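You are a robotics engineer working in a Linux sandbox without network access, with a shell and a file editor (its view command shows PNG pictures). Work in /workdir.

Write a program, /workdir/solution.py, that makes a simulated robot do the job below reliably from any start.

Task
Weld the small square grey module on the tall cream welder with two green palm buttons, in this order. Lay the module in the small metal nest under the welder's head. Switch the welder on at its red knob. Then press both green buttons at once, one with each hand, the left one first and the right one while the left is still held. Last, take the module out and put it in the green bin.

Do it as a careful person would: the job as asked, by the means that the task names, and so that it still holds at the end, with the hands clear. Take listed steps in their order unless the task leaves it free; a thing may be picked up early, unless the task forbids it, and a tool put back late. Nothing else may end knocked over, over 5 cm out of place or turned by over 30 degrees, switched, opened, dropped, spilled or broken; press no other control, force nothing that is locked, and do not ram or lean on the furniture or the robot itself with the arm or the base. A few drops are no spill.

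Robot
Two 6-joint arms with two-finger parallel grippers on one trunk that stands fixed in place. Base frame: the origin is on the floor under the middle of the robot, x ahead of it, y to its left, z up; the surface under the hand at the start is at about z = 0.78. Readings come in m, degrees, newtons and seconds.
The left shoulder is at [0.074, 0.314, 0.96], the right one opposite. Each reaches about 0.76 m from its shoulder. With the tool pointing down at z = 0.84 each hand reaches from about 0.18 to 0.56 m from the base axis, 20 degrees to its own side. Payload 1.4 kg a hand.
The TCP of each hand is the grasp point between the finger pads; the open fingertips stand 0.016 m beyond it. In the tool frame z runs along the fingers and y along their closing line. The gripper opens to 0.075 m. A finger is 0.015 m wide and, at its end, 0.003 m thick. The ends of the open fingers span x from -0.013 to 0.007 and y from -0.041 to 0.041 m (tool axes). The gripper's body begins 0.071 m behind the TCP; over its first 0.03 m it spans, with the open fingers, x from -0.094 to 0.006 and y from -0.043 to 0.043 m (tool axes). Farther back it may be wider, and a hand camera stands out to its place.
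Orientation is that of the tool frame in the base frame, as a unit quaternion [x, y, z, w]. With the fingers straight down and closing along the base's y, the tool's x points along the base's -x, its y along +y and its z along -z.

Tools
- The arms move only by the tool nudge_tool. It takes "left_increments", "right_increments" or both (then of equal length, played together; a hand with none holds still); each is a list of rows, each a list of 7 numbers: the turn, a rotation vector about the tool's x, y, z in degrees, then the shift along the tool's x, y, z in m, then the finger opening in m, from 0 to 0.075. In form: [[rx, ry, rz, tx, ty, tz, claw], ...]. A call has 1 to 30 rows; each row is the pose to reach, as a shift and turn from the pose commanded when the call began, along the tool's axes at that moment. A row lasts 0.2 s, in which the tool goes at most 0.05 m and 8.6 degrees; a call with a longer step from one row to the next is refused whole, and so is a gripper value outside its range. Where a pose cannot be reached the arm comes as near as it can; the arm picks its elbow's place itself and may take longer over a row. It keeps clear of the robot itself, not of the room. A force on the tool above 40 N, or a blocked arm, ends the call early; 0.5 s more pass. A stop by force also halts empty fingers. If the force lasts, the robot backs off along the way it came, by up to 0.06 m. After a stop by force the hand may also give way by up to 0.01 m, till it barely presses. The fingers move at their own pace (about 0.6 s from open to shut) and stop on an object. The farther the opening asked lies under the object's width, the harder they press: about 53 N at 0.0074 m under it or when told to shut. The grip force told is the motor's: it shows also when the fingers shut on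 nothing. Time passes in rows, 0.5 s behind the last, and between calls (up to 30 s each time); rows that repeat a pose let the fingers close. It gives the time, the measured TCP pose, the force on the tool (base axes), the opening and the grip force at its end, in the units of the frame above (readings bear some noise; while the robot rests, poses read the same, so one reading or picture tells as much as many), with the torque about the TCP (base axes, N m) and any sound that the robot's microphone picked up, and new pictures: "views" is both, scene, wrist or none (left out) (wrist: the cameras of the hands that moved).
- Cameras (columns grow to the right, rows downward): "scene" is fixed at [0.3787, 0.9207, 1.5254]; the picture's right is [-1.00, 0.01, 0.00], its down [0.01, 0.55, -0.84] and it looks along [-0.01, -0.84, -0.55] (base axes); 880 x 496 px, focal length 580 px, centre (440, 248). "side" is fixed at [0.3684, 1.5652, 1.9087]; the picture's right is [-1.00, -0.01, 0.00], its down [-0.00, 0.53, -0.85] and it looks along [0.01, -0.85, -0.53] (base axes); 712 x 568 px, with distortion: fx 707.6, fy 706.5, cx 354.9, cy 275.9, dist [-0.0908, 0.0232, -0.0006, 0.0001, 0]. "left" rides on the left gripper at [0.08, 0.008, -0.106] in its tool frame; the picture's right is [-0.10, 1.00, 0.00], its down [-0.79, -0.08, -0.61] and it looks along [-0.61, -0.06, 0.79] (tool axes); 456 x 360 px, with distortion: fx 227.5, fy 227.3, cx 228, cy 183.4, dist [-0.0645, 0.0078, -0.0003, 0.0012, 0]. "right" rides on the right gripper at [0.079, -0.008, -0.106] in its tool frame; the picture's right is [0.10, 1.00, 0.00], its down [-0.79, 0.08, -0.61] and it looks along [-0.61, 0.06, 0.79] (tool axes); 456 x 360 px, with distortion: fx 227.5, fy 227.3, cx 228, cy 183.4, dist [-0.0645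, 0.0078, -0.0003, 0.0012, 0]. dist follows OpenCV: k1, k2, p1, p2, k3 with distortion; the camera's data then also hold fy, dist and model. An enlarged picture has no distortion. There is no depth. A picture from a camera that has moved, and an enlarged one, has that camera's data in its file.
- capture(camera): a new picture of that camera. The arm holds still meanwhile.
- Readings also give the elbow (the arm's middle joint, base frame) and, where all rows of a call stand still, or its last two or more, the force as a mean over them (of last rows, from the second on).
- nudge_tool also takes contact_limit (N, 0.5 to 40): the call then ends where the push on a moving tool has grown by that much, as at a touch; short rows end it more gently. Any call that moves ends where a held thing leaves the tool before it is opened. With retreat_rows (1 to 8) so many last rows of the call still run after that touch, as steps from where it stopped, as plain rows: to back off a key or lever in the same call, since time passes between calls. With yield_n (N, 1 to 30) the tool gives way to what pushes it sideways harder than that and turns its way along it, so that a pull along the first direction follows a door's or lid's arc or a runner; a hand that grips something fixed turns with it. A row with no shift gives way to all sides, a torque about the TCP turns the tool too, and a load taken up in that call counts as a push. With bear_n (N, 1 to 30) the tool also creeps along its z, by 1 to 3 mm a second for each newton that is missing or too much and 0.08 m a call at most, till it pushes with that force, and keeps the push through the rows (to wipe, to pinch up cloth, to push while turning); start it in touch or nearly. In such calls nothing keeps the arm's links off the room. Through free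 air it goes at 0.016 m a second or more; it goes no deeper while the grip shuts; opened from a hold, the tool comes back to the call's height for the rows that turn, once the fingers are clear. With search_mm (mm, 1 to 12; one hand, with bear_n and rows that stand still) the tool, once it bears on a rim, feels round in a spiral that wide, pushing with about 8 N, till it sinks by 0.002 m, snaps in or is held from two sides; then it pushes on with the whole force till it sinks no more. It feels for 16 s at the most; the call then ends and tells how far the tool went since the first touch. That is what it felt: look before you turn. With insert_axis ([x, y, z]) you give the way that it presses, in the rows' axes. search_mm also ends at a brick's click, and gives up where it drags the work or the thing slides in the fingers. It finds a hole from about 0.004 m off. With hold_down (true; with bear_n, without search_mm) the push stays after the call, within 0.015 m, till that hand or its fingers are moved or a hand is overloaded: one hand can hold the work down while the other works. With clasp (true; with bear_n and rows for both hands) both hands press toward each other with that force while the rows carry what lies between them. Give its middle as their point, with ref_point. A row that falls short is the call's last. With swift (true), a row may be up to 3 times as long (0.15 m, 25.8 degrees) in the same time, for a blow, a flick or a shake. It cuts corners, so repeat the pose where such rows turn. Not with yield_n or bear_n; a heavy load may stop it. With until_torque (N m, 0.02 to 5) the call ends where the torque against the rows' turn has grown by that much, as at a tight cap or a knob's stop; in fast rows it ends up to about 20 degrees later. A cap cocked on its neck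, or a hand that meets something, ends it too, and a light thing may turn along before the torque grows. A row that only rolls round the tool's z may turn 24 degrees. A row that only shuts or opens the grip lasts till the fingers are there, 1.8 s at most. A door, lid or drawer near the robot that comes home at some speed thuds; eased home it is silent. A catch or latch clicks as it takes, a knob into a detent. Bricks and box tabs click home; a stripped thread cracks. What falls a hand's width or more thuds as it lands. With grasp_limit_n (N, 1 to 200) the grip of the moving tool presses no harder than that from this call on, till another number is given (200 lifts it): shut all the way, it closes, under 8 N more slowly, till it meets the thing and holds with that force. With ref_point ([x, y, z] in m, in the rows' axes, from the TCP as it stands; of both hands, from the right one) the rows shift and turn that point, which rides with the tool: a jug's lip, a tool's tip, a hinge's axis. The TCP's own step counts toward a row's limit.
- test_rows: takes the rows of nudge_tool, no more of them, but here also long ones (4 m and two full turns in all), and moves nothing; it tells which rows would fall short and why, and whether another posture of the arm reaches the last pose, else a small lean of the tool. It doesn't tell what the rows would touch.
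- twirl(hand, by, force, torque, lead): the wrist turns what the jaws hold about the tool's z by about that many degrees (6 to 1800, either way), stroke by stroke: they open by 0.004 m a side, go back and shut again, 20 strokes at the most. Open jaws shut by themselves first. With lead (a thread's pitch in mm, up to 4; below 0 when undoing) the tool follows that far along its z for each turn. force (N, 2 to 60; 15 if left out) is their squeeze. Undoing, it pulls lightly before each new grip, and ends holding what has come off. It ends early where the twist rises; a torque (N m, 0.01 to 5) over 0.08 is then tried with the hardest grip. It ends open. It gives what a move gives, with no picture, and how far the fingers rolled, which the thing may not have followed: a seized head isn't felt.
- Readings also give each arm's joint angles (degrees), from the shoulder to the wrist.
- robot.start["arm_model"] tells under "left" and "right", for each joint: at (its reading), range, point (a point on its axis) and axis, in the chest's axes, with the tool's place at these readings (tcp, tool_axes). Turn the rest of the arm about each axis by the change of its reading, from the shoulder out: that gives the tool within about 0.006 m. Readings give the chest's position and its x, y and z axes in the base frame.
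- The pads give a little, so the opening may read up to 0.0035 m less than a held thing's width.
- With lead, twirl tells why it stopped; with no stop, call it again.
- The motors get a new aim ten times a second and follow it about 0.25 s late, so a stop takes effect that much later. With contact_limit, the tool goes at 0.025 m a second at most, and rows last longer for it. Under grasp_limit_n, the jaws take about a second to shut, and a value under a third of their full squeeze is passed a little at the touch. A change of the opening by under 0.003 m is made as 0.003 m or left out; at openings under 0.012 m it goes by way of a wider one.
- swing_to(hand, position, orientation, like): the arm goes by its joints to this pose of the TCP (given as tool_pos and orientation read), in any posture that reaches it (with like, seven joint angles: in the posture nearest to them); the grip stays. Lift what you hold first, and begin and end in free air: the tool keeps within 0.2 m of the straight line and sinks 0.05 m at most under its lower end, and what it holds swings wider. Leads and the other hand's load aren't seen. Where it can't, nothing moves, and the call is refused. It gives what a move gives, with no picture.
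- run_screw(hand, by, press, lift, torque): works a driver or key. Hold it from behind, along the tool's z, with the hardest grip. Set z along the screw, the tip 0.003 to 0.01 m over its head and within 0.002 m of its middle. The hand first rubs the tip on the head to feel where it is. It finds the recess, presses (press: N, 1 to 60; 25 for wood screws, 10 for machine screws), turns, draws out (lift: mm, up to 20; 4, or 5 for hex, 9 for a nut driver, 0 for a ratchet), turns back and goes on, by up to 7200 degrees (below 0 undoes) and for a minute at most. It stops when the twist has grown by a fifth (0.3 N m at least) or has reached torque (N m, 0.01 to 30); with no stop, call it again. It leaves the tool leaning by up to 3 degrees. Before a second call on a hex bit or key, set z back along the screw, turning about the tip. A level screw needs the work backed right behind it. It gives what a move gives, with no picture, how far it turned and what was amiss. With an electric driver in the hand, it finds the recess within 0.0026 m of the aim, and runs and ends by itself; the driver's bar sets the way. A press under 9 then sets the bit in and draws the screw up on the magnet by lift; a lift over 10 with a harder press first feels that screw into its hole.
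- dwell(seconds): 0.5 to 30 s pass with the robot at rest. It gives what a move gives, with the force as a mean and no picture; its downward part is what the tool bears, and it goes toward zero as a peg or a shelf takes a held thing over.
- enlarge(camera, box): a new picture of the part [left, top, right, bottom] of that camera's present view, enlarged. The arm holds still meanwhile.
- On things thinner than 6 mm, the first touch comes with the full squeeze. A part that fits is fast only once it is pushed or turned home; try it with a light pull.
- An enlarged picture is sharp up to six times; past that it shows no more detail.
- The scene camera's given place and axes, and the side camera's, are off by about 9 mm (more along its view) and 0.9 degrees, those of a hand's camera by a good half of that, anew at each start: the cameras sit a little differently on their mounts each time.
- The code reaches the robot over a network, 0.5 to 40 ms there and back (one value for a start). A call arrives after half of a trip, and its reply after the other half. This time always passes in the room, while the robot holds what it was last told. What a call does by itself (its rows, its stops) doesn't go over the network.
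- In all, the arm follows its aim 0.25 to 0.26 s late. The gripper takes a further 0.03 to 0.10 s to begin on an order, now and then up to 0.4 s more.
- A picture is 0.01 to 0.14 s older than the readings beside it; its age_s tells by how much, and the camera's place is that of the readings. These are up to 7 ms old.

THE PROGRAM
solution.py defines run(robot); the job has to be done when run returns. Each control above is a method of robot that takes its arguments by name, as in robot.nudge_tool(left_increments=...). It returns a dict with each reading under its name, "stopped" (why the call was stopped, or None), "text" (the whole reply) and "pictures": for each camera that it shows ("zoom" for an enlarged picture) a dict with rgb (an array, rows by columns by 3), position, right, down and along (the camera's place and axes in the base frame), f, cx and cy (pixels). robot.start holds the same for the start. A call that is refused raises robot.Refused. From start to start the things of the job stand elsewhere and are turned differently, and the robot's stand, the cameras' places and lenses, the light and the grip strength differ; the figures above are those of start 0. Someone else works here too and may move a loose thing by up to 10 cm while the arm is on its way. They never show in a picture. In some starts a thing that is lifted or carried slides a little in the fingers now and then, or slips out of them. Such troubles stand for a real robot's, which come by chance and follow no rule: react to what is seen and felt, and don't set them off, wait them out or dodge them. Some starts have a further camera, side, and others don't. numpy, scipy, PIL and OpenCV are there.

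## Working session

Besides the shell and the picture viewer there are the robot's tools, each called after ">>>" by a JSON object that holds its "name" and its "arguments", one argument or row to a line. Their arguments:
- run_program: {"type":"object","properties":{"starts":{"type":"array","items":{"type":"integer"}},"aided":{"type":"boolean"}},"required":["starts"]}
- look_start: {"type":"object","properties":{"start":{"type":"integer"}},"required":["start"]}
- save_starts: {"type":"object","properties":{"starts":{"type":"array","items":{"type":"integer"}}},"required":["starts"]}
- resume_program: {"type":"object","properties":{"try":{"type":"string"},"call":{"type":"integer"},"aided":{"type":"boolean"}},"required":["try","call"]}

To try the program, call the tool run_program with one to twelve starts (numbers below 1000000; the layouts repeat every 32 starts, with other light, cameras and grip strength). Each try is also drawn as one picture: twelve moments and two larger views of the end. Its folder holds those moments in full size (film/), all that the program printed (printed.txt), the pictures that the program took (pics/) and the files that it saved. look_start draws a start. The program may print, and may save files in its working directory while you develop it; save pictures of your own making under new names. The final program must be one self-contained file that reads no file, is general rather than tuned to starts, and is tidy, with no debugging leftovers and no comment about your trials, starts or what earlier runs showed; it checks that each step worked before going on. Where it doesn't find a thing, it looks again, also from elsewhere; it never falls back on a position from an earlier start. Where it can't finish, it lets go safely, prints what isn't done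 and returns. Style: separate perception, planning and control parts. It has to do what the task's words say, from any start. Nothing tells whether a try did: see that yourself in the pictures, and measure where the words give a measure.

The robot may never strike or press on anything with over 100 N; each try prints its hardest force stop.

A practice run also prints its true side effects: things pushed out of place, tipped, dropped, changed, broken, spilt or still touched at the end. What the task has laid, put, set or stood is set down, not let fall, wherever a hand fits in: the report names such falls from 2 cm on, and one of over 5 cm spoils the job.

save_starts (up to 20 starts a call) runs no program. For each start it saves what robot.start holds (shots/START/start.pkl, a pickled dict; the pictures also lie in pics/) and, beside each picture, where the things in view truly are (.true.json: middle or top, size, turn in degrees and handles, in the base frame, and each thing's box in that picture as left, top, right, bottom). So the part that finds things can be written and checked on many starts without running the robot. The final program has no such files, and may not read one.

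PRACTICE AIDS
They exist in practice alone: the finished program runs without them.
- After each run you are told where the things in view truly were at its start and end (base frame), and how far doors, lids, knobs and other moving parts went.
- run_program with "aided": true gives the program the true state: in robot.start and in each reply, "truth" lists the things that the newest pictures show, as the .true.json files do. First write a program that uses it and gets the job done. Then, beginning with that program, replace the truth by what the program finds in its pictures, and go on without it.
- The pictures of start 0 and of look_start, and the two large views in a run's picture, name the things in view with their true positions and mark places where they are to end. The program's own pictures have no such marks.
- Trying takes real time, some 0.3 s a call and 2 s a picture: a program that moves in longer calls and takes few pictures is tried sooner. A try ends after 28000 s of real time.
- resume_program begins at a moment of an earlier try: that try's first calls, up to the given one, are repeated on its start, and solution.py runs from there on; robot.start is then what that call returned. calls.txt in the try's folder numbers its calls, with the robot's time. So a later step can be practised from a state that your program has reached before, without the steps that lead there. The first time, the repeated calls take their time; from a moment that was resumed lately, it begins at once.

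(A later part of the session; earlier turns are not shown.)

```bash
cd /workdir && cat src/f_plan.py src/g_hand.py
```

```text
# ---------------------------------------------------------------- planning: room, routes and grips

ARM_RADIUS = 0.05
AMPLE_ROOM, LEAST_ROOM = 0.02, 0.003
AMPLE_SLACK = np.radians(12)
RELEASE_OPENING = 0.064
TIP_GAP = 0.005
NEST_TILT, NEST_SETBACKS = 66.5, (0.017, 0.022, 0.027)
FREE_TILTS = (25.0, 31.0, 36.0, 40.0, 44.0, 49.0, 52.0)
STAGE_X = -0.133
REGRASP_COST = 0.3
KNOB_OPENING, KNOB_HOVER = 0.04, 0.06
BUTTON_HOVER = 0.03


def skin(solids, spacing=0.01):
    """Points that cover the surfaces of convex solids."""
    points = []
    for corners in solids:
        for triangle in corners[ConvexHull(corners).simplices]:
            count = int(np.ptp(triangle, axis=0).max() / (0.6 * spacing)) + 1
            mixes = [(a, b, count - a - b) for a in range(count + 1) for b in range(count + 1 - a)]
            points.append(np.array(mixes) @ triangle / count)
    points = np.vstack(points)
    return np.vstack([*solids, points[np.unique(np.rint(points / spacing), axis=0, return_index=True)[1]]])


@functools.cache
def hand_skin(width):
    return skin([*gripper_solids(width), *camera_solids()])


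def box_distance(points, pose, boxes, resting):
    """How far points are from boxes at pose. Resting points may come down onto a box as near as they like."""
    local = apply(inverse(pose), points).astype(np.float32)
    nearest = np.full(points.shape[:-1], np.inf, np.float32)
    for low, high in np.sort(np.float32(boxes), axis=2).transpose(0, 2, 1):
        gaps = np.maximum(np.maximum(low - local, local - high), 0)
        squares = np.einsum("...i,...i->...", gaps, gaps)
        nearest = np.minimum(nearest, np.where(resting & (local[..., 2] > high[2] - 0.001), np.inf, squares))
    return np.sqrt(nearest)


class Scene:
    """What is known about the workplace."""

    def __init__(self, hands, welder):
        self.hands, self.welder = hands, welder
        self.module = self.bin = self.edge = None
        self.knob = 0.0
        self.fallen = self.ever_fallen = self.face_down = False
        self.clutter = np.zeros(grid(*TABLE_PATCH, 0, CELL).shape[:2], bool)

    def local(self, pose):
        return inverse(self.welder) @ pose

    def nearer_hand(self, place):
        """The hand on this place's side of the welder; the left one looks after what is in front of it."""
        return self.hands["left" if apply(inverse(self.welder), place)[1] > -0.12 else "right"]

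    def note_table(self, edge, seen, odd):
        if self.edge is None:
            self.edge = edge
        behind = grid(*TABLE_PATCH, 0, CELL)[..., 0] > self.table_box()[0][0] + 0.02
        self.clutter = np.where(seen, odd, self.clutter) & behind

    def table_box(self):
        front = TABLE_PATCH[0][0] if self.edge is None else self.edge
        return (front, 1.0), (-2.0, 2.0), (-0.2, -NEST_HEIGHT)

    def clutter_distance(self, points):
        """Clutter is only judged by colour, so it is shunned but never rules a move out."""
        local = apply(inverse(self.welder), points)
        cells = (local[..., :2] - [TABLE_PATCH[0][0], TABLE_PATCH[1][0]]) / CELL
        flat = cv2.distanceTransform((~self.clutter).astype(np.uint8), cv2.DIST_L2, 3) * CELL
        beside = map_coordinates(flat, np.moveaxis(cells, -1, 0), order=0, mode="nearest")
        return np.maximum(np.hypot(beside, np.maximum(local[..., 2] + NEST_HEIGHT - CLUTTER_TOP, 0)), LEAST_ROOM)

    def room(self, hand, poses, width, grip=None, working=False):
        """For each pose of a hand its distance from all else, and the slack of its joints.

        grip is that of a carried module. A working hand may have its fingertips at a surface or round the module.
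        """
        poses = np.asarray(poses)
        slack, balls = hand.arm.posture([hand.calibration.read(pose) for pose in poses])
        distance, reached = np.zeros(len(poses)), slack > -1
        shape = hand_skin(round(width, 3))
        if grip is not None:
            shape = np.vstack([shape, apply(inverse(grip), skin([module_solid()]))])
        points = np.concatenate([shape @ poses[:, :3, :3].transpose(0, 2, 1) + poses[:, None, :3, 3], balls], 1)[reached]
        resting = np.r_[shape[:, 2] > -0.025, np.zeros(balls.shape[1], bool)] & working
        radii = np.r_[np.zeros(len(shape)), np.full(balls.shape[1], ARM_RADIUS)]
        things = [(self.welder, [*welder_boxes(), self.table_box()]), (self.bin, bin_boxes())]
        things += [(other.pose, HAND_BOXES) for other in self.hands.values() if other is not hand and not working]
        if not working and grip is None:
            things.append((self.module, [((-MODULE_HALF, MODULE_HALF),) * 2 + ((0, MODULE_TOP),)]))
        gaps = [box_distance(points, pose, boxes, resting) for pose, boxes in things if pose is not None]
        distance[reached] = (np.minimum(np.min(gaps, axis=0), self.clutter_distance(points)) - radii).min(axis=1)
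        return distance, slack

    def cost(self, hand, ways, width, grip=None, working=True):
        """Rates ways, each a few poses that a hand passes: 0 with room and reach to spare, inf if impossible."""
        distance, slack = (values.reshape(len(ways), -1).min(axis=1)
                           for values in self.room(hand, np.concatenate(ways), width, grip, working))
        cost = 4 * np.maximum(1 - distance / AMPLE_ROOM, 0) ** 2 + np.maximum(1 - slack / AMPLE_SLACK, 0) ** 2
        return np.where((distance >= LEAST_ROOM) & (slack >= 0), cost, np.inf)

    def route(self, hand, goal):
        """Corners of a free way to goal, as low and as direct as there is room for."""
        ends = [self.local(hand.pose), self.local(goal)]
        width = hand.opening if hand.grip is None else 2 * MODULE_HALF
        enough = min(AMPLE_ROOM, *self.room(hand, [hand.pose, goal], width, hand.grip)[0]) - 0.002
        fronts = (np.inf, STAGE_X - 0.01) if hand.grip is not None else (np.inf, -0.16, -0.26)
        routes = [[goal]]
        for rise, front in itertools.product((0, 0.02, 0.05, 0.09, 0.15), fronts):
            height = max(end[2, 3] for end in ends) + rise
            over = [frame([min(end[0, 3], front), end[1, 3], height], end[:3, :3]) for end in ends]
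            routes.append([self.welder @ over[0], self.welder @ over[1], goal])
        best = (0.0, None)
        for corners in routes:
            distance, slack = self.room(hand, in_steps([hand.pose, *corners], 0.015, 6.0), width, hand.grip)
            if slack.min() > -1 and distance.min() >= enough:
                return corners
            if slack.min() > -1 and distance.min() > best[0]:
                best = (distance.min(), corners)
        return best[1]

    def heading(self, hand, place):
        """The yaw in which a hand's arm points at a place."""
        way = place - hand.arm.points[0]
        return np.degrees(np.arctan2(way[1], way[0]))

    def solids(self):
        """The welder and the bin as convex solids in the base frame."""
        things = [(self.welder, welder_boxes()), (self.bin, bin_boxes())]
        return [apply(pose, box(*sides)) for pose, boxes in things if pose is not None for sides in boxes]

    def viewpoints(self, hand, place, distance):
        """Different poses from which a hand's camera has a place in the clear ahead of the fingertips, best first."""
        yaw = 0.5 * self.heading(hand, place)
        choices = list(itertools.product((1.0, 1.4, 2.0), (5, 18, 30, 42), (0, -20, 20, -40, 40)))
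        poses = [tool_frame(place, yaw + turn, tilt) @ frame((0, 0, -distance * far)) for far, tilt, turn in choices]
        costs = np.abs(np.subtract(choices, (1, 28, 0))) @ [0.6, 0.01, 0.005]
        costs += self.cost(hand, [[pose] for pose in poses], hand.opening, working=False)
        marks = place + box((-MODULE_HALF, 0, MODULE_HALF), (-MODULE_HALF, MODULE_HALF), (0.005, MODULE_TOP))
        planes = [planes_of(solid) for solid in self.solids()]
        costs += [3 * hidden_by((pose @ hand.mount)[:3, 3], marks, planes).mean() for pose in poses]
        chosen = []
        for index in np.argsort(costs):
            if np.isfinite(costs[index]) and all(gap_between(poses[index], other)[0] > 0.07 for other in chosen):
                chosen.append(poses[index])
        return chosen

    def approach(self, spot, grip):
        """The poses by which a hand comes down to the module at spot, the last one being the grip."""
        pose = spot @ grip
        if self.on_welder(spot):
            lifted = shifted(pose, [0, 0, 0.016])
            return [shifted(lifted, -0.085 * spot[:3, 0]), lifted, pose]
        height = BIN_TOP + 0.018 if self.in_bin(spot) else 0.036
        return [shifted(pose, [0, 0, height * part]) for part in (1, 0)]

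    def laid(self, pose):
        """The module's pose if it lies flat on whatever is under this pose."""
        x, y = self.local(pose)[:2, 3]
        tops = [zs[1] for xs, ys, zs in (BASE_BOX, NEST_BOX) if xs[0] < x < xs[1] and ys[0] < y < ys[1]]
        flat = upright(apply(self.welder, [x, y, max(tops, default=-NEST_HEIGHT)]), yaw_of(pose))
        return shifted(flat, [0, 0, BIN_FLOOR_Z * self.in_bin(flat)])

    def on_welder(self, spot):
        return self.local(spot)[2, 3] + NEST_HEIGHT > BASE_HEIGHT / 2

    def in_bin(self, spot):
        if self.bin is None:
            return False
        inside = (inverse(self.bin) @ spot)[:3, 3]
        return bool(np.all(np.abs(inside[:2]) < BIN_FLOOR) and inside[2] < BIN_TOP / 2)

    def in_nest(self, spot, tolerance):
        local = self.local(spot)
        return bool(np.all(np.abs(local[:3, 3]) < (tolerance, tolerance, 0.01)) and abs(wrap(yaw_of(local), 90)) < 6)


def grip_at(tilt, setback=None):
    """The tool's pose in the module's frame, with the fingertips just clear of what the module lies on."""
    lean = np.radians(tilt)
    setback = 0.008 * np.sin(lean) if setback is None else setback
    return tool_frame([-setback, 0, 0.016 * np.cos(lean) + 0.006 * np.sin(lean) + TIP_GAP], 0, tilt)


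NEST_GRIPS = [grip_at(NEST_TILT, setback) for setback in NEST_SETBACKS]
FREE_GRIPS = [grip_at(tilt) for tilt in FREE_TILTS]


def quarter_turns(spot):
    """The module's frame as seen from each side that faces the robot more or less."""
    turns = [spot @ upright((0, 0, 0), 90 * quarter) for quarter in range(4)]
    return [turn for turn in turns if abs(yaw_of(turn)) < 80]


def bin_spots(scene):
    """Places for the module on the bin's floor."""
    places = itertools.product(np.arange(-0.045, 0.046, 0.009), (0, -0.012, 0.012, -0.024, 0.024), (BIN_FLOOR_Z,))
    yaws = wrap(yaw_of(scene.bin) + np.arange(0, 180, 15), 180)
    return [upright(apply(scene.bin, place), yaw) for place in places for yaw in yaws if abs(yaw) < 50]


def stage_spots(scene):
    """Places on the table in front of the welder where the module can be set down to change grip or hand."""
    return [scene.welder @ upright((STAGE_X, y, -NEST_HEIGHT), yaw)
            for y in np.arange(-0.24, 0.25, 0.04) for yaw in (0, -15, 15)]


@dataclass
class Transfer:
    """One pick and place of the module; source and target are its frames as the hand sees them."""
    hand: object
    grip: np.ndarray
    source: np.ndarray
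    target: np.ndarray
    cost: float


def taking_costs(scene, hand, grip, spots):
    return scene.cost(hand, [scene.approach(spot, grip) for spot in spots], WIDE_OPEN)


def putting_costs(scene, hand, grip, spots):
    return scene.cost(hand, [scene.approach(spot, grip) for spot in spots], RELEASE_OPENING, grip)


def carrying_costs(spot, others):
    return np.array([REGRASP_COST + 2 * gap_between(spot, other)[0] for other in others])


def best_transfer(scene, hand, grip, targets, costs):
    """The cheapest transfer with this hand and grip, given what it costs to end at each of the targets."""
    sources = quarter_turns(scene.module)
    taking = taking_costs(scene, hand, grip, sources)
    costs = costs + carrying_costs(scene.module, targets) + grip_cost(grip)
    return Transfer(hand, grip, sources[np.argmin(taking)], targets[np.argmin(costs)], taking.min() + costs.min())


def tilt_of(pose):
    return np.degrees(np.arccos(-pose[2, 2]))


def grip_cost(grip):
    """Upright grips are preferred, as they keep the camera off the table, and those near the module's middle."""
    return 0.7 * (1 + grip[2, 2]) + 200 * max(-grip[0, 3] - NEST_SETBACKS[0], 0)


def plan_transfer(scene, targets, grips):
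    """The next transfer that takes the module to one of the targets, straight or by way of the table."""
    stages, transfers = stage_spots(scene), []
    onward = np.full(len(stages), np.inf)
    for hand, grip in itertools.product(scene.hands.values(), grips):
        putting = putting_costs(scene, hand, grip, targets)
        if np.isfinite(putting.min()):
            transfers.append(best_transfer(scene, hand, grip, targets, putting))
            rest = 1.5 * carrying_costs(targets[np.argmin(putting)], stages) + putting.min() + grip_cost(grip)
            onward = np.minimum(onward, taking_costs(scene, hand, grip, stages) + rest)
    for hand, grip in itertools.product(scene.hands.values(), NEST_GRIPS if scene.on_welder(scene.module) else FREE_GRIPS):
        transfers.append(best_transfer(scene, hand, grip, stages, putting_costs(scene, hand, grip, stages) + onward))
    best = min(transfers, key=lambda transfer: transfer.cost)
    return best if np.isfinite(best.cost) else None


def plan_parking(scene, hand):
    """The spots on the table where a hand can set down the module that it holds, best first."""
    spots = stage_spots(scene)
    costs = putting_costs(scene, hand, hand.grip, spots) + 3 * carrying_costs(hand.pose, spots)
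    return [spots[index] for index in np.argsort(costs) if np.isfinite(costs[index])]


def plan_turn(scene):
    """The hand that reaches the knob best, and its pose with the fingers round the knob's bar."""
    start, end = (scene.welder @ tool_frame(KNOB, 0, 90, roll) for roll in (0, KNOB_ON))
    poses = [pose @ frame((0, 0, -back)) for pose in (start, end) for back in (0, KNOB_HOVER)]
    return max(scene.hands.values(), key=lambda hand: scene.room(hand, poses, KNOB_OPENING)[1].min()), start


def plan_press(scene, hand):
    """The pose in which a hand's shut fingertips touch the top of its button, or None."""
    top = apply(scene.welder, BUTTONS[hand.side])
    choices = list(itertools.product(range(20, 81, 6), (0, -12, 12, -24, 24)))
    poses = [tool_frame(top, scene.heading(hand, top) + turn, tilt) @ frame(-FINGERTIP) for tilt, turn in choices]
    costs = scene.cost(hand, [[shifted(pose, [0, 0, BUTTON_HOVER]), pose] for pose in poses], 0.0)
    costs += np.abs(choices) @ [0.006, 0.002]
    return poses[np.argmin(costs)] if np.isfinite(costs.min()) else None


# ---------------------------------------------------------------- control: one hand

JOINT_LAG = np.radians([0.2, 0.56, 0.4, 0.32, 0.25, 0.25])
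JOINT_AT_GOAL = np.radians(0.1)
ROW_METRES, ROW_DEGREES, MOST_ROWS = 0.045, 8.0, 30
FIRM_PUSH, HARD_PUSH = 15.0, 25.0
LOAD_SAG, PUSH_STEP = 0.004, 0.012
HELD_WIDTHS = (0.046, 0.058)
FAST, SLOW, CREEP = (0.03, 6.0), (0.01, 3.0), (0.003, 1.0)


class Trouble(Exception):
    """A step that didn't work out; the text says how."""


class Hand:
    """One arm with its gripper and camera. All poses given and returned are true ones, not readings."""

    def __init__(self, robot, side):
        self.robot, self.side = robot, side
        self.outward = 1 if side == "left" else -1
        start = robot.start
        chest = frame(start["chest position"], np.transpose(start["chest axes"]))
        self.arm = Kinematics(start["arm_model"][side], chest)
        self.calibration = Calibration()
        self.note(start)
        self.aim, self.opening = self.read, WIDE_OPEN
        self.mount = inverse(self.read) @ View(start["pictures"][side]).pose
        self.grip = None

    def note(self, reply):
        self.read = frame(reply[f"{self.side}_tool_pos"],
                          Rotation.from_quat(reply[f"{self.side}_orientation"]).as_matrix())
        self.width = reply[f"{self.side}_grip_width"]
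        self.heard = " ".join(line for line in reply.get("text", "").splitlines() if line.startswith("heard:"))

    @property
    def pose(self):
        return self.calibration.true(self.read)

    def holds(self):
        return HELD_WIDTHS[0] < self.width < HELD_WIDTHS[1]

    def wait(self, seconds):
        """Let time pass; tells what was heard."""
        self.note(self.robot.dwell(seconds=seconds))
        return self.heard

    def look(self, points=None):
        """A picture from the hand's camera, with the given points enlarged if there are any."""
        self.wait(0.5)
        views, camera = [View(self.robot.capture(camera=self.side)["pictures"][self.side])], self.pose @ self.mount
        if points is not None:
            pixels = views[0].project(apply(inverse(camera), points))
            corners = np.clip([pixels.min(axis=0) - 10, pixels.max(axis=0) + 10], 0, views[0].size - 1).astype(int)
            if np.all(corners[1] - corners[0] > 20):
                reply = self.robot.enlarge(camera=self.side, box=corners.ravel().tolist())
                views.append(View(reply["pictures"]["zoom"]))
        sight = Sight(views, camera, blockers_of(gripper_solids(self.width), inverse(self.mount), 0.0015))
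        return sight if self.grip is None else sight.without([module_solid()], self.pose @ inverse(self.grip), 0.005)

    def led(self, reads, leads):
        """The commands that run ahead of these readings by these joint angles."""
        ahead = (self.arm.forward(self.arm.solve(reads)[0])[2] @ np.array(leads)[..., None])[..., 0]
        return [frame(read[:3, 3] + step[:3], rot(step[3:]) @ read[:3, :3]) for read, step in zip(reads, ahead)]

    def aims_for(self, poses):
        """Commands that lead each joint by as much as its friction holds it back, and where each last turned round."""
        reads = [self.calibration.read(pose) for pose in poses]
        aim, passed, *path = self.arm.solve([self.aim, self.read, *reads])[0]
        leads, turned = [np.clip(aim - passed, -3 * JOINT_LAG, 3 * JOINT_LAG)], passed
        for angles in path:
            moves = np.abs(angles - passed) > JOINT_AT_GOAL
            leads.append(np.where(moves, np.sign(angles - passed) * JOINT_LAG, leads[-1]))
            turned = np.where(leads[-1] * leads[-2] < 0, passed, turned)
            passed = np.where(moves, angles, passed)
        return self.led(reads, leads[1:]), leads[-1], turned

    def anchor(self, lead, turned):
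        """Commands count from the last one, so after a free move take that to lie nearer to where friction puts it."""
        (aim, now), miss = self.arm.solve([self.aim, self.read])
        if miss.max() < 0.001:
            dragged = np.sign(lead) * (now - turned) > JOINT_AT_GOAL
            likely = np.where(dragged, lead, np.clip(aim - now, -JOINT_LAG, JOINT_LAG))
            self.aim = self.led([self.read], [(likely + aim - now) / 2])[0]

    def rows(self, aims):
        steps = [untwist(inverse(self.aim) @ aim) for aim in aims]
        return [[*np.degrees(step[3:]).tolist(), *step[:3].tolist(), self.opening] for step in steps]

    def follow(self, reply, aims):
        """Keep track of the command; after a stop it lies on the rows' line, as far along as the tool got."""
        self.note(reply)
        if reply["stopped"]:
            line = [self.aim, *in_steps([self.aim, *aims], 0.001, 1.0)]
            self.aim = min(line, key=lambda aim: np.dot(gap_between(aim, self.read), (1, 0.0005)))
        else:
            self.aim = aims[-1]

    def play(self, aims, **options):
        """Send the aims; returns why the robot stopped early, or None."""
        aims = in_steps([self.aim, *aims], ROW_METRES, ROW_DEGREES)
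        for first in range(0, len(aims), MOST_ROWS):
            batch = aims[first:first + MOST_ROWS]
            reply = self.robot.nudge_tool(**{f"{self.side}_increments": self.rows(batch)}, **options)
            self.follow(reply, batch)
            if self.grip is not None and self.opening == 0 and not self.holds():
                raise Trouble("the module slipped out of the fingers")
            if reply["stopped"]:
                return reply["stopped"]
        return None

    def move(self, corners, pace=FAST):
        """Go through free air along straight lines, easing into the end."""
        path = [self.pose, *in_steps([self.pose, *corners], *pace)]
        aims, lead, turned = self.aims_for(path[1:-1] + in_steps(path[-2:], *SLOW))
        stopped = self.play(aims) if pace == FAST else self.play(aims, contact_limit=HARD_PUSH)
        if stopped or gap_between(self.pose, corners[-1])[0] > (0.03 if pace == FAST else 0.016):
            raise Trouble(f"the {self.side} hand was held up on its way")
        self.anchor(lead, turned)

    def reach(self, corners, metres=0.002):
        """Move slowly, then correct the command till the readings say that the hand is at the last corner."""
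        self.move(corners, SLOW)
        for _ in range(3):
            if np.any(np.greater(gap_between(self.pose, corners[-1]), (metres, 1.2))):
                self.move(corners[-1:], CREEP)
        if gap_between(self.pose, corners[-1])[0] > metres + 0.005:
            raise Trouble(f"the {self.side} hand was held up on its way")

    def feel(self, pose):
        """Creep towards pose, giving up at a firm push that comes twice; tells how far short the hand stays."""
        way = pose[:3, 3] - self.pose[:3, 3]
        for _ in range(2):
            if not self.play(self.aims_for(in_steps([self.pose, pose], *CREEP))[0], contact_limit=FIRM_PUSH):
                break
        return (pose[:3, 3] - self.pose[:3, 3]) @ way / np.linalg.norm(way)

    def relax(self):
        """Stop pushing on what the hand touches."""
        aim, now = self.arm.solve([self.aim, self.read])[0]
        self.play(self.led([self.read], [np.clip(aim - now, -0.3 * JOINT_LAG, 0.3 * JOINT_LAG)]))

    def roll(self, degrees):
        """Turn the wrist about the fingers' axis, and on by as much as the readings say that it fell short."""
        start, left = self.read, degrees
        for _ in range(3):
            self.play(in_steps([self.aim, self.aim @ upright((0, 0, 0), left)], ROW_METRES, 5.0))
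            left = degrees - yaw_of(inverse(start) @ self.read)
            if abs(left) < 3:
                return

    def push_down(self, pose):
        """Push a step harder on what lies at pose, keeping over it."""
        aside = pose[:2, 3] - self.pose[:2, 3]
        return self.play(in_steps([self.aim, shifted(self.aim, [*0.5 * aside, -PUSH_STEP])], *CREEP))

    def set_opening(self, opening, **options):
        self.opening = float(opening)
        self.play([self.aim] * 3, **options)

    def carry(self, grip):
        """Note that the module is now held with this grip, or with None that it isn't; its weight lowers the arm."""
        sag = LOAD_SAG * ((grip is not None) - (self.grip is not None))
        self.aim, self.grip = shifted(self.aim, [0, 0, -sag]), grip
```

```bash
cd /workdir && cat src/h_look.py src/i_job.py
```

```text
# ---------------------------------------------------------------- control: going to look

GOOD_FIT, SURE_FIT = 0.5, 0.64
NEAR, FAR = 0.11, 0.22
LOOKOUTS = ((-0.07, 0.2), (-0.17, 0.03), (-0.07, 0.42), (-0.02, -0.36), (-0.13, -0.15))


def go(scene, hand, goal):
    """Take a hand to goal by a free way."""
    corners = scene.route(hand, goal)
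    if corners is None:
        raise Trouble(f"the {hand.side} hand has no free way")
    hand.move(corners)


def rest(scene, hands):
    """Draw hands back from the work."""
    for hand in hands:
        goal = tool_frame([0.3, 0.4 * hand.outward, TABLE_Z + 0.22], 0, 15)
        if gap_between(hand.pose, goal)[0] > 0.04:
            go(scene, hand, goal)


def make_room(scene, hand):
    rest(scene, [other for other in scene.hands.values() if other is not hand])


def visit(scene, hand, poses):
    """Go in turn to each of the poses that the hand has a free way to."""
    for pose in poses:
        make_room(scene, hand)
        corners = scene.route(hand, pose)
        if corners is not None:
            hand.move(corners)
            yield pose


def calibrate_camera(scene, hand):
    """Find how the camera sits on the hand from where it sees the fingers against the table."""
    places = ((0.3, 0), (0.36, 25), (0.22, -10))
    poses = [scene.welder @ tool_frame([-0.22, hand.outward * y, 0.13], hand.outward * yaw, 10) for y, yaw in places]
    for _ in visit(scene, hand, poses):
        sight = hand.look(apply(hand.pose, box((-0.03, 0.015), (-0.06, 0.06), (0.0, 0.016))))
        fit = fit_near(finger_parts(hand.width), Sight(sight.views, sight.camera), hand.pose,
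                       np.repeat([0.006, 0.008], 3), pivot=hand.mount, search=5)
        if fit.support > GOOD_FIT:
            hand.mount = inverse(fit.pose) @ sight.camera
            return
    print(f"The {hand.side} fingers weren't made out; going by the camera's given place.")


def fit_welder(scene, hand, sight, search):
    if scene.module is not None and hand.grip is None:
        sight = sight.without([module_solid()], scene.module, 0.006)
    parts = welder_parts(scene.knob, from_low=scene.local(sight.camera)[2, 3] < 0.08)
    fit = fit_near(parts, sight, scene.welder, hand.calibration.doubt(hand.pose), scene.local(hand.pose), search)
    return fit if fit.support > GOOD_FIT and fit.count >= 30 else None


def register(scene, hand, sight, search=2.5):
    """Correct a hand's calibration, and the sight, by where the welder shows; tells whether it did show."""
    fit = fit_welder(scene, hand, sight, search)
    if fit is not None:
        hand.calibration.add(hand.read, scene.welder @ inverse(fit.pose) @ hand.pose)
        sight.camera = hand.pose @ hand.mount
    return fit is not None


def face_welder(scene, hand):
    """Bring a hand before the welder and tie its readings to it; the first hand also settles where the welder is."""
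    places = ((-0.2, 0.1, 0.2, -20, 38), (-0.23, 0.0, 0.17, 0, 42), (-0.24, 0.2, 0.22, -35, 35))
    poses = [scene.welder @ tool_frame([x, hand.outward * y, z], hand.outward * yaw, tilt)
             for x, y, z, yaw, tilt in places]
    for _ in visit(scene, hand, poses):
        sight = hand.look()
        fit = fit_welder(scene, hand, sight, 12)
        if fit is None:
            continue
        if not any(other.calibration.samples for other in scene.hands.values()):
            turn = yaw_of(fit.pose) if abs(yaw_of(fit.pose)) > 10 else 0.0
            scene.welder = upright([*fit.pose[:2, 3], TABLE_Z + NEST_HEIGHT], turn)
        hand.calibration.add(hand.read, scene.welder @ inverse(fit.pose) @ hand.pose)
        register(scene, hand, hand.look(apply(scene.welder, box((-0.07, 0.04), (-0.135, 0.135), (-0.01, 0.01)))))
        return True
    return False


def find_welder(robot, hands):
    """The scene round the welder, with both hands tied to it."""
    for hand in hands.values():
        hand.move([shifted(hand.pose, [-0.03, 0, 0.08])])
    pictures = robot.start["pictures"]
    fixed = [name for name in pictures if name not in hands]
    for attempt in range(3):
        sights = [Sight([View(pictures[name])], View(pictures[name]).pose) for name in fixed]
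        sights += [hand.look() for hand in hands.values() if attempt]
        doubts = [1.5] * len(fixed) + [6.0] * len(hands)
        for welder in spot_welder(sights, doubts)[max(0, attempt - 1):][:1]:
            scene = Scene(hands, welder)
            for hand in hands.values():
                hand.calibration = Calibration()
            for hand in hands.values():
                calibrate_camera(scene, hand)
                if not face_welder(scene, hand):
                    break
            else:
                return scene
            rest(scene, hands.values())
        pictures = {name: robot.capture(camera=name)["pictures"][name] for name in fixed}
    raise Trouble("the welder wasn't found")


def fit_module(scene, sight, guess, turns, search=0.0):
    """The module's pose near guess, trying it turned by each of turns; None if it doesn't show there."""
    guesses = [guess @ upright((0, 0, 0), turn) for turn in turns]
    parts, sight = module_parts(not scene.on_welder(guess)), sight.without(scene.solids(), np.eye(4), -0.002)
    for face_down in (False, True) if scene.ever_fallen else (False,):
        fit = fit_lying(parts[:2] if face_down else parts, sight, guesses, search)
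        level = gap_between(fit.pose, scene.laid(fit.pose))[0] < 0.012
        if fit.support > SURE_FIT and fit.count >= 45 and level and shows_label(sight, fit.pose) != face_down:
            scene.face_down = face_down
            return fit.pose
    return None


def fit_bin(sight, guess, turns):
    return fit_lying(bin_parts(), sight, [guess @ upright((0, 0, 0), turn) for turn in turns], search=4)


def survey(scene, hand):
    """Look at the table from where the hand is, and note what shows of its edge, bin, module and clutter.

    Returns the places where the bin may be, if it is still unknown and didn't show well enough.
    """
    sight = hand.look()
    register(scene, hand, sight)
    table = sight.without([box(*sides) for sides in welder_boxes()], scene.welder, 0.004)
    glimpses = spot_bin(table, scene.welder) if scene.bin is None else []
    for place in glimpses:
        fit = fit_bin(table, upright(place, 0), range(0, 180, 20))
        rim = sight.views[0].project(apply(sight.in_camera(fit.pose), slab(*BIN_HALF, 0.02, (BIN_TOP,))))
        if fit.support > SURE_FIT and fit.count >= 80 and sight.views[0].holds(rim).mean() > 0.7:
            scene.bin = upright([*fit.pose[:2, 3], TABLE_Z], yaw_of(fit.pose))
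            break
    for height in (0, BASE_HEIGHT, NEST_HEIGHT):
        for place in spot_module(sight, scene.welder, height, scene.ever_fallen):
            guess = scene.laid(upright(place, 0))
            if scene.module is None and abs(guess[2, 3] - place[2]) < 0.006:
                found = fit_module(scene, sight, guess, range(0, 180, 30))
                scene.module = None if found is None else scene.laid(found)
    if scene.bin is not None:
        table = table.without([slab(*BIN_HALF, 0.01, (0, BIN_TOP))], scene.bin, 0.012)
    if scene.module is not None:
        table = table.without([module_solid()], scene.module, 0.012)
    scene.note_table(*map_table(table, scene.welder))
    return glimpses if scene.bin is None else []


def survey_at(scene, place, attempt):
    """Survey a place with the nearer hand, from another side at each attempt."""
    hand = scene.nearer_hand(place)
    for _ in visit(scene, hand, scene.viewpoints(hand, place, FAR)[attempt:attempt + 1]):
        return survey(scene, hand)
    return []


def search(scene, first=()):
    """Look round till the module, the bin and the table's edge are known, beginning at the places first."""
    places = [*first, *(apply(scene.welder, [x, y, -NEST_HEIGHT]) for x, y in LOOKOUTS)]
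    for attempt, place in itertools.product(range(3), places):
        for glimpse in survey_at(scene, place, attempt)[:1]:
            survey_at(scene, glimpse, attempt)
        missing = [name for name in ("module", "bin", "edge") if getattr(scene, name) is None]
        if not missing:
            return
    raise Trouble(f"the {' and the '.join(missing)} couldn't be found")


def measure_module(scene, hand):
    """Note exactly where the module lies, as seen from where the hand is; tells whether it showed."""
    sight = hand.look(apply(scene.module, box((-0.045, 0.045), (-0.045, 0.045), (0, MODULE_TOP))))
    tied = register(scene, hand, sight)
    found = fit_module(scene, sight, scene.module, (0, 90), search=3)
    if found is None:
        return False
    scene.module = scene.laid(found)
    if not (tied and scene.on_welder(found)):
        hand.calibration.add(hand.read, shifted(hand.pose, scene.module[:3, 3] - found[:3, 3]))
    return True


def inspect_module(scene, hand):
    """Check from close by that the module is where it should be, and search for it if it isn't."""
    for _ in range(2):
        for _ in visit(scene, hand, scene.viewpoints(hand, scene.module[:3, 3], NEAR)[:2]):
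            if measure_module(scene, hand):
                return
        last, scene.module = scene.module, None
        search(scene, [last[:3, 3]])
        hand = scene.nearer_hand(scene.module[:3, 3])


# ---------------------------------------------------------------- control: handling the module

GRIP_NEWTONS = 45.0
MOST_TRANSFERS = 12
NEST_AIM, NEST_PLAY = 0.003, 0.0075
CLOSE_BY, PUSH_DRIFT = 0.03, 0.002


def tie_to_welder(scene, hand):
    if not register(scene, hand, hand.look(apply(scene.welder, box((-0.07, 0.04), (-0.135, 0.135), (-0.01, 0.12))))):
        raise Trouble(f"the {hand.side} hand's camera didn't make out the welder")


def tie_to_bin(scene, hand):
    """Note where the bin shows from over it, and tell by how much that differs from where it was thought to be."""
    fit, before = fit_bin(hand.look(), scene.bin, (0,)), scene.bin
    if fit.support < GOOD_FIT or np.any(np.greater(gap_between(fit.pose, before), (0.025, 10))):
        scene.bin = None
        raise Trouble("the bin isn't where it was")
    scene.bin = upright([*fit.pose[:2, 3], TABLE_Z], yaw_of(fit.pose))
    return scene.bin @ inverse(before)


def take(scene, transfer):
    """Grip the module and lift it."""
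    hand = transfer.hand
    make_room(scene, hand)
    go(scene, hand, scene.approach(transfer.source, transfer.grip)[0])
    if tilt_of(transfer.grip) > max(FREE_TILTS) + 1:
        tie_to_welder(scene, hand)
    elif not measure_module(scene, hand):
        raise Trouble("the module isn't where it was")
    source = min(quarter_turns(scene.module), key=lambda turn: gap_between(turn, transfer.source)[1])
    if np.any(np.greater(gap_between(source, transfer.source), (0.012, 10))):
        raise Trouble("the module has been moved")
    *above, down = scene.approach(source, transfer.grip)
    hand.reach(above)
    if hand.feel(down) > 0.006:
        raise Trouble("the fingers met something on their way down")
    hand.set_opening(0.0, grasp_limit_n=GRIP_NEWTONS)
    if not hand.holds():
        raise Trouble("the fingers didn't shut on the module")
    ahead, _, height = (inverse(source) @ hand.pose)[:3, 3]
    hand.carry(frame([ahead, 0, height], transfer.grip[:3, :3]))
    above = scene.approach(source, hand.grip)[:-1]
    draw_back(hand, above[-1:] if gap_between(source, transfer.target)[0] < CLOSE_BY / 2 else above)


def draw_back(hand, above):
    hand.reach(above[-1:], 0.005)
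    if len(above) > 1:
        hand.move(above[:1], SLOW)


def lower(hand, pose):
    """Lower the held module till it stands on something, which should be at pose; tells how far off the hand is.

    The soft arm slides ahead as it pushes down, so it aims a little short.
    """
    for depth in (0.006, 0.013, 0.025, 0.04):
        if hand.feel(shifted(pose, [-PUSH_DRIFT, 0, -depth])) > 0.0035:
            return hand.pose[:3, 3] - pose[:3, 3]
    raise Trouble("there is nothing under the module")


def release(scene, hand):
    hand.relax()
    scene.module, scene.fallen = scene.laid(hand.pose @ inverse(hand.grip)), False
    hand.set_opening(RELEASE_OPENING)
    hand.carry(None)


def set_down(scene, hand, spot, tolerance):
    """Stand the held module within tolerance of spot, let go and draw back."""
    *above, down = scene.approach(spot, hand.grip)
    hand.reach(above[-1:], min(tolerance, 0.004))
    miss = lower(hand, down)
    for _ in range(2):
        if np.linalg.norm(miss[:2]) > tolerance + 0.001:
            hand.relax()
            hand.reach([shifted(down, [0, 0, miss[2] + 0.008])])
            miss = lower(hand, down)
    if miss[2] > 0.015:
        raise Trouble("something is in the way under the module")
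    release(scene, hand)
    draw_back(hand, [shifted(pose, [*miss[:2], max(miss[2], 0)]) for pose in above])
    hand.set_opening(WIDE_OPEN)


def put(scene, hand, spot):
    """Carry the held module to spot and leave it there."""
    if scene.on_welder(spot) and gap_between(hand.pose, spot @ hand.grip)[0] < CLOSE_BY:
        return set_down(scene, hand, spot, 0.002)
    go(scene, hand, scene.approach(spot, hand.grip)[0])
    if scene.on_welder(spot):
        tie_to_welder(scene, hand)
    elif scene.in_bin(spot):
        spot = tie_to_bin(scene, hand) @ spot
    set_down(scene, hand, spot, 0.002 if scene.on_welder(spot) else 0.008)


def let_go(scene, hand):
    """After trouble: set the module down if it is still held, and raise the open hand."""
    if hand.grip is not None and hand.holds():
        spots = plan_parking(scene, hand)
        for spot in spots[:1] + spots[3:4]:
            with contextlib.suppress(Trouble):
                hand.relax()
                return put(scene, hand, spot)
            if hand.grip is None or not hand.holds():
                break
    with contextlib.suppress(Trouble):
        if hand.grip is not None and hand.holds():
            lower(hand, scene.laid(hand.pose @ inverse(hand.grip)) @ hand.grip)
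            release(scene, hand)
    if hand.grip is not None:
        scene.module = scene.laid(hand.pose @ inverse(hand.grip))
        scene.fallen = scene.ever_fallen = True
        hand.carry(None)
    hand.relax()
    hand.set_opening(WIDE_OPEN)
    hand.play([shifted(hand.aim, [0, 0, 0.012])], contact_limit=FIRM_PUSH)


def bring(scene, spots, grips, arrived):
    """Take the module to one of spots(), in as many transfers as it needs, till arrived(tries) is seen to hold.

    A module that fell into place is taken up and set down again, if there is room for that.
    """
    for tries in range(MOST_TRANSFERS):
        if scene.bin is None:
            search(scene)
        if arrived(tries) and not scene.fallen:
            break
        transfer = plan_transfer(scene, spots(), grips)
        if transfer is None:
            break
        try:
            take(scene, transfer)
            put(scene, transfer.hand, transfer.target)
        except Trouble as trouble:
            print(f"Trying again: {trouble}.")
            let_go(scene, transfer.hand)
        inspect_module(scene, transfer.hand)
    if not arrived(MOST_TRANSFERS):
        raise Trouble("the module couldn't be brought there")


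def load_nest(scene):
    search(scene)
    inspect_module(scene, scene.nearer_hand(scene.module[:3, 3]))
    bring(scene, lambda: [scene.welder], NEST_GRIPS,
          lambda tries: scene.in_nest(scene.module, min(NEST_AIM + 0.0005 * max(tries - 2, 0), NEST_PLAY)))


def unload_nest(scene):
    inspect_module(scene, scene.hands["left"])
    bring(scene, lambda: bin_spots(scene), FREE_GRIPS, lambda tries: scene.in_bin(scene.module))


# ---------------------------------------------------------------- control: working the welder

BAR_WIDTHS = (0.005, 0.02)
MOST_PUSHES = 8


def is_on(scene, hand):
    """Look at the welder's front from before the knob, and note whether it is on."""
    sight = hand.look(apply(scene.welder, KNOB + box((0, 0.025), (-0.04, 0.04), (-0.04, 0.09))))
    register(scene, hand, sight)
    scene.knob = KNOB_ON if display_lit(sight, scene.welder) else 0.0
    return scene.knob == KNOB_ON


def turn_knob(hand, pose, start, end):
    """Take the knob's bar at pose with the fingers rolled by start, roll them to end, let go and draw back."""
    hand.reach([pose @ frame((0, 0, -0.025))])
    hand.feel(pose)
    straight = hand.aim
    if start:
        hand.roll(start)
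    hand.set_opening(0.0, grasp_limit_n=GRIP_NEWTONS)
    if BAR_WIDTHS[0] < hand.width < BAR_WIDTHS[1]:
        hand.roll(end - start)
    hand.set_opening(KNOB_OPENING)
    back = frame((0, 0, -KNOB_HOVER))
    hand.play(in_steps([hand.aim, hand.aim @ back], *SLOW) + [straight @ back])


def switch_on(scene):
    hand, pose = plan_turn(scene)
    turns = [(0, KNOB_ON + 3), (0, KNOB_ON + 7), (60, KNOB_ON + 7)]
    make_room(scene, hand)
    go(scene, hand, pose @ frame((0, 0, -KNOB_HOVER)))
    hand.set_opening(KNOB_OPENING)
    while not is_on(scene, hand):
        if not turns:
            raise Trouble("the welder's display stays dark")
        turn_knob(hand, pose, *turns.pop(0))
        hand.reach([pose @ frame((0, 0, -KNOB_HOVER))], 0.005)
    rest(scene, [hand])


def poise(scene, hand):
    """Bring a hand's shut fingertips close over its button; returns the pose in which they will touch it."""
    pose = plan_press(scene, hand)
    if pose is None:
        raise Trouble(f"the {hand.side} button is out of reach")
    go(scene, hand, shifted(pose, [0, 0, BUTTON_HOVER]) @ frame((0, 0, -0.03)))
    register(scene, hand, hand.look(apply(scene.welder, BUTTONS[hand.side] + box(*[(-0.03, 0.03)] * 2, (-0.02, 0)))))
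    hand.set_opening(0.0, grasp_limit_n=20)
    hand.reach([shifted(pose, [0, 0, 0.012])])
    return pose


def hold_button(hand, pose):
    """Push harder till the button clicks, then one step more, which keeps it down; tells all that was heard."""
    heard = ""
    for _ in range(MOST_PUSHES):
        clicked = "click" in heard
        stopped = hand.push_down(pose)
        heard += hand.heard
        if clicked or stopped or hand.pose[2, 3] < pose[2, 3] - 0.016:
            break
    return heard


def press_buttons(scene):
    """Hold the left button and press the right one; the thud of the welder's head tells that it has welded."""
    left, right = scene.hands["left"], scene.hands["right"]
    for _ in range(3):
        poses = {hand: poise(scene, hand) for hand in (left, right)}
        above = {hand: shifted(hand.aim, [0, 0, 0.02]) for hand in poses}
        held = "click" in hold_button(left, poses[left])
        welded = held and "thud" in hold_button(right, poses[right]) + right.wait(1.5)
        for hand in (right, left):
            hand.play(in_steps([hand.aim, above[hand]], *SLOW))
            hand.move([hand.pose @ frame((0, 0, -0.05))])
            hand.set_opening(WIDE_OPEN)
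        if welded:
            return
    raise Trouble("the welder's head wasn't heard to come down")


# ---------------------------------------------------------------- the job

STEPS = (("lay the module in the nest", load_nest), ("switch the welder on", switch_on),
         ("press both green buttons", press_buttons), ("put the module in the green bin", unload_nest))


def run(robot):
    hands = {side: Hand(robot, side) for side in ("left", "right")}
    steps, scene = list(STEPS), None
    try:
        scene = find_welder(robot, hands)
        while steps:
            steps[0][1](scene)
            print(f"Done: {steps.pop(0)[0]}.")
    except (Trouble, robot.Refused) as trouble:
        print(f"Stopped: {trouble}. Not done: {'; '.join(name for name, _ in steps)}.")
    for hand in hands.values() if scene is not None else ():
        try:
            if steps:
                let_go(scene, hand)
            rest(scene, [hand])
        except (Trouble, robot.Refused) as trouble:
            print(f"The {hand.side} hand wasn't drawn back: {trouble}.")
```

```bash
cd /workdir && cat debug.py build.sh lg.sh sm.sh sub.py t10.py dev.py mont.py; ls runs; nproc; free -g
```

```text
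# ======== development only
import os, sys, time, pickle
np.set_printoptions(precision=1, suppress=True, linewidth=200)
class DBG: n=0; truth={}; scene=None; t=0.0; calls=0; save=True; fits=[]
_U=np.array([1e3,1e3,1e3,57.3,57.3,57.3])
def _log(*a): 
    with open('log.txt','a') as f: print(f'[{DBG.calls:3d} {DBG.t:5.0f}]',*a,file=f)
def _draw(parts,sight,pose,name):
    ims=[]
    for v in sight.views:
        im=v.rgb[...,::-1].copy(); s=560/im.shape[1] if im.shape[1]/im.shape[0]>560/440 else 440/im.shape[0]
        im=cv2.resize(im,None,fx=s,fy=s,interpolation=cv2.INTER_CUBIC)
        o=outline_of(parts,v,sight.in_camera(pose),sight.blockers)
        for p in v.project(apply(sight.in_camera(pose),o.points)):
            cv2.circle(im,tuple(int(q) for q in np.round(((p+0.5)*s-0.5)*16)),14,(255,0,255),-1,cv2.LINE_AA,4)
        im=im[::-1,::-1]; ims.append(np.pad(im,((0,441-im.shape[0]),(0,0),(0,0))))
    cv2.imwrite(f'f{DBG.n:03d}_{name}.jpg',np.hstack(ims)); DBG.n+=1
def _keep(name,parts,sight,guess,extra):
    DBG.fits.append(dict(n=DBG.n,name=name,views=[{**v.__dict__,'_maps':{}} for v in sight.views],camera=sight.camera.copy(),blockers=sight.blockers,guess=guess,truth=dict(DBG.truth),
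        scene=None if DBG.scene is None else {k:getattr(DBG.scene,k) for k in ('welder','bin','module','edge','knob')},**extra))
_fit_near=fit_near
def fit_near(parts,sight,guess,sigmas,pivot=np.eye(4),search=0.0):
    fit=_fit_near(parts,sight,guess,sigmas,pivot,search); who=sys._getframe(1).f_code.co_name
    if who not in ('<listcomp>','fit_lying'):
        _log(f'f{DBG.n} {who} sup {fit.support:.2f} n {fit.count}',untwist(inverse(guess)@fit.pose)*_U)
        _keep(who,parts,sight,guess,dict(sigmas=sigmas,pivot=pivot,search=search,fit=fit.pose)); _draw(parts,sight,fit.pose,who)
    return fit
_fit_lying=fit_lying
def fit_lying(parts,sight,guesses,*a,**k):
    fit=_fit_lying(parts,sight,guesses,*a,**k); who=sys._getframe(1).f_code.co_name
    name={'fit_module':'switch module','fit_bin':'parts bin'}.get(who); L=DBG.scene.local(fit.pose); txt=''
    if name in DBG.truth:
        T=DBG.truth[name]; N=np.array(DBG.nest); tr=np.r_[T['centre'][:2],T['foot_top_z'][0]]-N
        txt=f"err {(L[:3,3]-tr)*1e3} {wrap(yaw_of(L)-T['yaw'],90):.1f} true {tr*1e3} {wrap(T['yaw'],90):.1f} tilt {T['tilt']}"
    _log(f'f{DBG.n} {who} sup {fit.support:.2f} n {fit.count} at {L[:3,3]*1e3} {wrap(yaw_of(L),90):.1f} tilt {np.degrees(np.arccos(min(1,L[2,2]))):.1f}',txt)
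    _keep(who,parts,sight,guesses[0],dict(fit=fit.pose)); _draw(parts,sight,fit.pose,who)
    return fit
_si=Scene.__init__
def _init(self,*a): _si(self,*a); DBG.scene=self
Scene.__init__=_init
_pt=plan_transfer
def plan_transfer(scene,*a):
    t=_pt(scene,*a)
    if t is not None:
        L=scene.local(t.target); _log(f'PLAN {t.hand.side} tilt {np.degrees(np.arccos(-t.grip[2,2])):.0f} yaw {yaw_of(t.source):.0f} -> {L[:3,3]*1e3} {yaw_of(L):.0f} cost {t.cost:.1f} edge {scene.edge}',
          'room',1e3*scene.room(t.hand,scene.approach(t.source,t.grip),.075,None,True)[0].min().round(4),1e3*scene.room(t.hand,scene.approach(t.target,t.grip),RELEASE_OPENING,t.grip,True)[0].min().round(4))
    cv2.imwrite(f'clutter{DBG.n:03d}.png',255*scene.clutter[::-1,::-1].astype(np.uint8))
    return t
_feel=Hand.feel
def _f(self,pose,*a,**k):
    r=_feel(self,pose,*a,**k); _log('feel',self.side,f'short {r*1e3:.1f}','miss',(self.pose[:3,3]-pose[:3,3])*1e3,'rot',untwist(inverse(pose)@self.pose)[3:]*57.3,_where(self)); return r
def _where(h):
    if not DBG.truth: return ''
    h.robot.capture(camera=h.side); T=DBG.truth['switch module']
    return f"TRUE {(np.r_[T['centre'][:2],T['foot_top_z'][0]]-DBG.nest)*1e3} yaw {wrap(T['yaw'],90):.0f} tilt {T['tilt']}"
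Hand.feel=_f
_so=Hand.set_opening
def _s(self,o,**k):
    r=_so(self,o,**k); _log('opening',self.side,o,'->',self.width); return r
Hand.set_opening=_s
class _Robot:
    def __init__(s,r): s._r=r; s._note(r.start); DBG.robot=s
    def _note(s,rep):
        DBG.t=rep.get('t',DBG.t); T=rep.get('truth')
        if 'left_wrist_force' in rep: DBG.last=rep
        if T:
            DBG.truth.update({t['name']:t for t in T} if isinstance(T,list) else T)
            if 'ultrasonic welder nest' in DBG.truth: DBG.nest=DBG.truth['ultrasonic welder nest']['top']
    def __getattr__(s,k):
        a=getattr(s._r,k)
        if k in('Refused','start'): return a
        def call(**kw):
            rep=a(**kw); DBG.calls+=1; s._note(rep)
            if rep.get('stopped'): _log('STOPPED',rep['stopped'])
            for line in rep.get('text','').split('\n'):
                if any(w in line.lower() for w in('sound','heard','click','thud','reach','short')): _log('TEXT',line[:300])
            return rep
        return call
_run=run
_print=print
def print(*a,**k):
    if 'file' not in k: _log('PRINT',*a)
    _print(*a,**k)
def run(robot):
    try: _run(_Robot(robot))
    finally:
        pickle.dump(DBG.moves,open('moves.pkl','wb'))
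        if DBG.save: pickle.dump(DBG.fits,open('fits.pkl','wb'))
        _log('END cpu',time.process_time())
_move=Hand.move
DBG.moves=[]
def _p(self,corners,*a,**k):
    r0=self.read; _move(self,corners,*a,**k); miss=(self.pose[:3,3]-corners[-1][:3,3])*1e3
    who=sys._getframe(1).f_code.co_name; who+='<'+sys._getframe(2).f_code.co_name
    DBG.moves.append(dict(who=who,miss=miss,rot=gap_between(self.pose,corners[-1])[1],held=self.grip is not None))
    if VERBOSE: _log('  ',who,self.side,'read+',(self.read[:3,3]-r0[:3,3])*1e3,'miss',miss)
Hand.move=_p
VERBOSE=True

_pd=Hand.push_down
def _pdn(self,pose):
    r=_pd(self,pose); DBG.robot.capture(camera='scene')
    _log('push',self.side,(self.pose[:3,3]-pose[:3,3])*1e3,DBG.last[self.side+'_wrist_force'],{k[18:]:round(v['now'],4) for k,v in DBG.truth.items() if k.startswith('ultra') and 'now' in v and 'power' not in k}); return r
Hand.push_down=_pdn
#!/bin/sh
cd /workdir; if [ "$1" = final ]; then cat src/*.py > solution.py; else cat src/*.py debug.py $1 > solution.py; fi; python3 -m py_compile solution.py
#!/bin/sh
# lg.sh run [pattern]
grep -hE "${2:-.}" /workdir/runs/$1*/log.txt | sed 's/  */ /g; s/\[ /[/g; s/the force on the tool changed.*//' | cut -c1-${3:-200}
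#!/bin/sh
# sm.sh RUNNO : one short block per start
for d in /workdir/runs/$1_start*; do echo "== $(basename $d) $(tail -1 $d/log.txt)"; grep -hE 'PLAN|Trying|Stopped|STOPPED|wasn|TEXT' $d/log.txt | sed 's/  */ /g; s/\[ /[/g; s/edge -0.[0-9]*//; s/\(\.[0-9]\)[0-9]\{3,\}/\1/g; s/TEXT heard: //; s/the force on the tool changed.*//' | cut -c1-130 | awk '{ if ($0 ~ /\] (click|thud)/) {printf "%s; ", $0; f=1} else { if(f) print ""; f=0; print } } END{if(f) print ""}'; done
def sub(path, old, new, count=1):
    path='/workdir/src/'+path if not path.startswith('/') else path
    s=open(path).read(); assert old in s, (path, old); open(path,'w').write(s.replace(old,new,count))
from dev import *
def bins():
    for p in sorted(glob.glob('runs/0[12]*/fits.pkl')):
        if p<'runs/017': continue
        for f in pickle.load(open(p,'rb')):
            if f['name']=='fit_bin' and 'parts bin' in f['truth']:
                T=f['truth']['parts bin']; N=np.array(f['truth']['ultrasonic welder nest']['top'])
                f['true']=f['scene']['welder']@upright(np.r_[T['centre'][:2],.78]-N,T['yaw']); f['run']=p.split('/')[1]
                f['sight']=Sight([mkview(d) for d in f['views']],f['camera'],f['blockers']); yield f
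if __name__=='__main__':
    B=list(bins()); print(len(B)); ims=[]
    for f in B:
        if (f['run'],f['n']) in {('025_start23',22),('025_start23',35),('025_start8',17),('025_start14',13),('025_start8',51),('021_start3',9)}:
            v=f['sight'].views[0]; row=[v.rgb[...,::-1]]
            for c,g in ((DEEP_GREEN,250),(GREEN,250),(BRIGHT,120)):
                ch=v.channel(c,0.8); row.append(cv2.cvtColor(np.clip(110+g*(ch-np.median(ch[:120])),0,255).astype(np.uint8),cv2.COLOR_GRAY2BGR))
            ims.append(np.hstack([r[:220][::-1,::-1] for r in row]))
    cv2.imwrite('tmp/a.png',np.vstack(ims))
import json, pickle, glob, os, sys, time
for _f in sorted(glob.glob('/workdir/src/*.py')): exec(compile(open(_f).read(),_f,'exec'))
from mont import montage
np.set_printoptions(precision=4, suppress=True, linewidth=200)
def truth(s):
    T={}
    for f in glob.glob(f'/workdir/shots/{s}/pics/*.true.json'):
        j=json.load(open(f))
        L=j if isinstance(j,list) else j.get('things',j)
        if isinstance(L,dict): T.update(L)
        else: T.update({t['name']:t for t in L})
    return T
def draw(parts,view,pose,blockers=(),s=1,flip=False,gamma=1.0,im=None,col=(255,0,255)):
    if im is None:
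        im=cv2.resize((255*(view.rgb[...,::-1]/255.)**gamma).astype(np.uint8),None,fx=s,fy=s,interpolation=cv2.INTER_CUBIC)
    o=outline_of(parts,view,pose,blockers)
    for p in view.project(apply(pose,o.points)):
        cv2.circle(im,tuple(np.round(((p+0.5)*s-0.5)*16).astype(int)),10,col,-1,cv2.LINE_AA,4)
    return im[::-1,::-1].copy() if flip else im
def mkview(d):
    v=View.__new__(View); v.__dict__.update(d); return v
def survey(pattern='runs/01[23]_start*/log.pkl'):
    for f in sorted(glob.glob(pattern)):
        T,log=pickle.load(open(f,'rb'))
        for tag,side,views,cam,bl,fit,W,pose,read in log:
            yield f.split('/')[1],T,tag,side,Sight([mkview(d) for d in views],cam,bl),fit,W
import sys, cv2, numpy as np
def montage(ims, cols, out, scale=1.0, labels=None):
    ims=[cv2.resize(i,None,fx=scale,fy=scale,interpolation=cv2.INTER_AREA if scale<1 else cv2.INTER_CUBIC) for i in ims]
    h=max(i.shape[0] for i in ims); w=max(i.shape[1] for i in ims)
    rows=(len(ims)+cols-1)//cols
    M=np.zeros((rows*h,cols*w,3),np.uint8)
    for k,i in enumerate(ims):
        i=i.copy()
        if i.ndim==2: i=cv2.cvtColor(i,cv2.COLOR_GRAY2BGR)
        if labels: cv2.putText(i,str(labels[k]),(4,16),cv2.FONT_HERSHEY_SIMPLEX,0.55,(0,255,255),2)
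        M[k//cols*h:k//cols*h+i.shape[0],k%cols*w:k%cols*w+i.shape[1]]=i
    cv2.imwrite(out,M)
if __name__=='__main__':
    out,cols,scale=sys.argv[1],int(sys.argv[2]),float(sys.argv[3]); fs=sys.argv[4:]
    montage([cv2.imread(f) for f in fs],cols,out,scale,[f.replace('/pics','').replace('shots/','').replace('.png','')[-24:] for f in fs])
003_start1
003_start6
003_start9
004_start1
005_start1
006_start3
007_start15
007_start2
007_start24
007_start29
008_start10
008_start2
009_start24
009_start6
010_start6
011_start0
011_start10
011_start17
011_start23
011_start3
011_start8
012_start0
013_start10
013_start17
013_start23
013_start29
013_start3
013_start8
014_start0
015_start0
016_start3
017_start0
017_start3
018_start0
018_start3
019_start3
020_start3
021_start3
022_start3
023_start3
024_start0
024_start23
024_start4
024_start8
025_start14
025_start23
025_start29
025_start8
2
               total        used        free      shared  buff/cache   available
Mem:               3           0           3           0           0           3
Swap:              0           0           0
```

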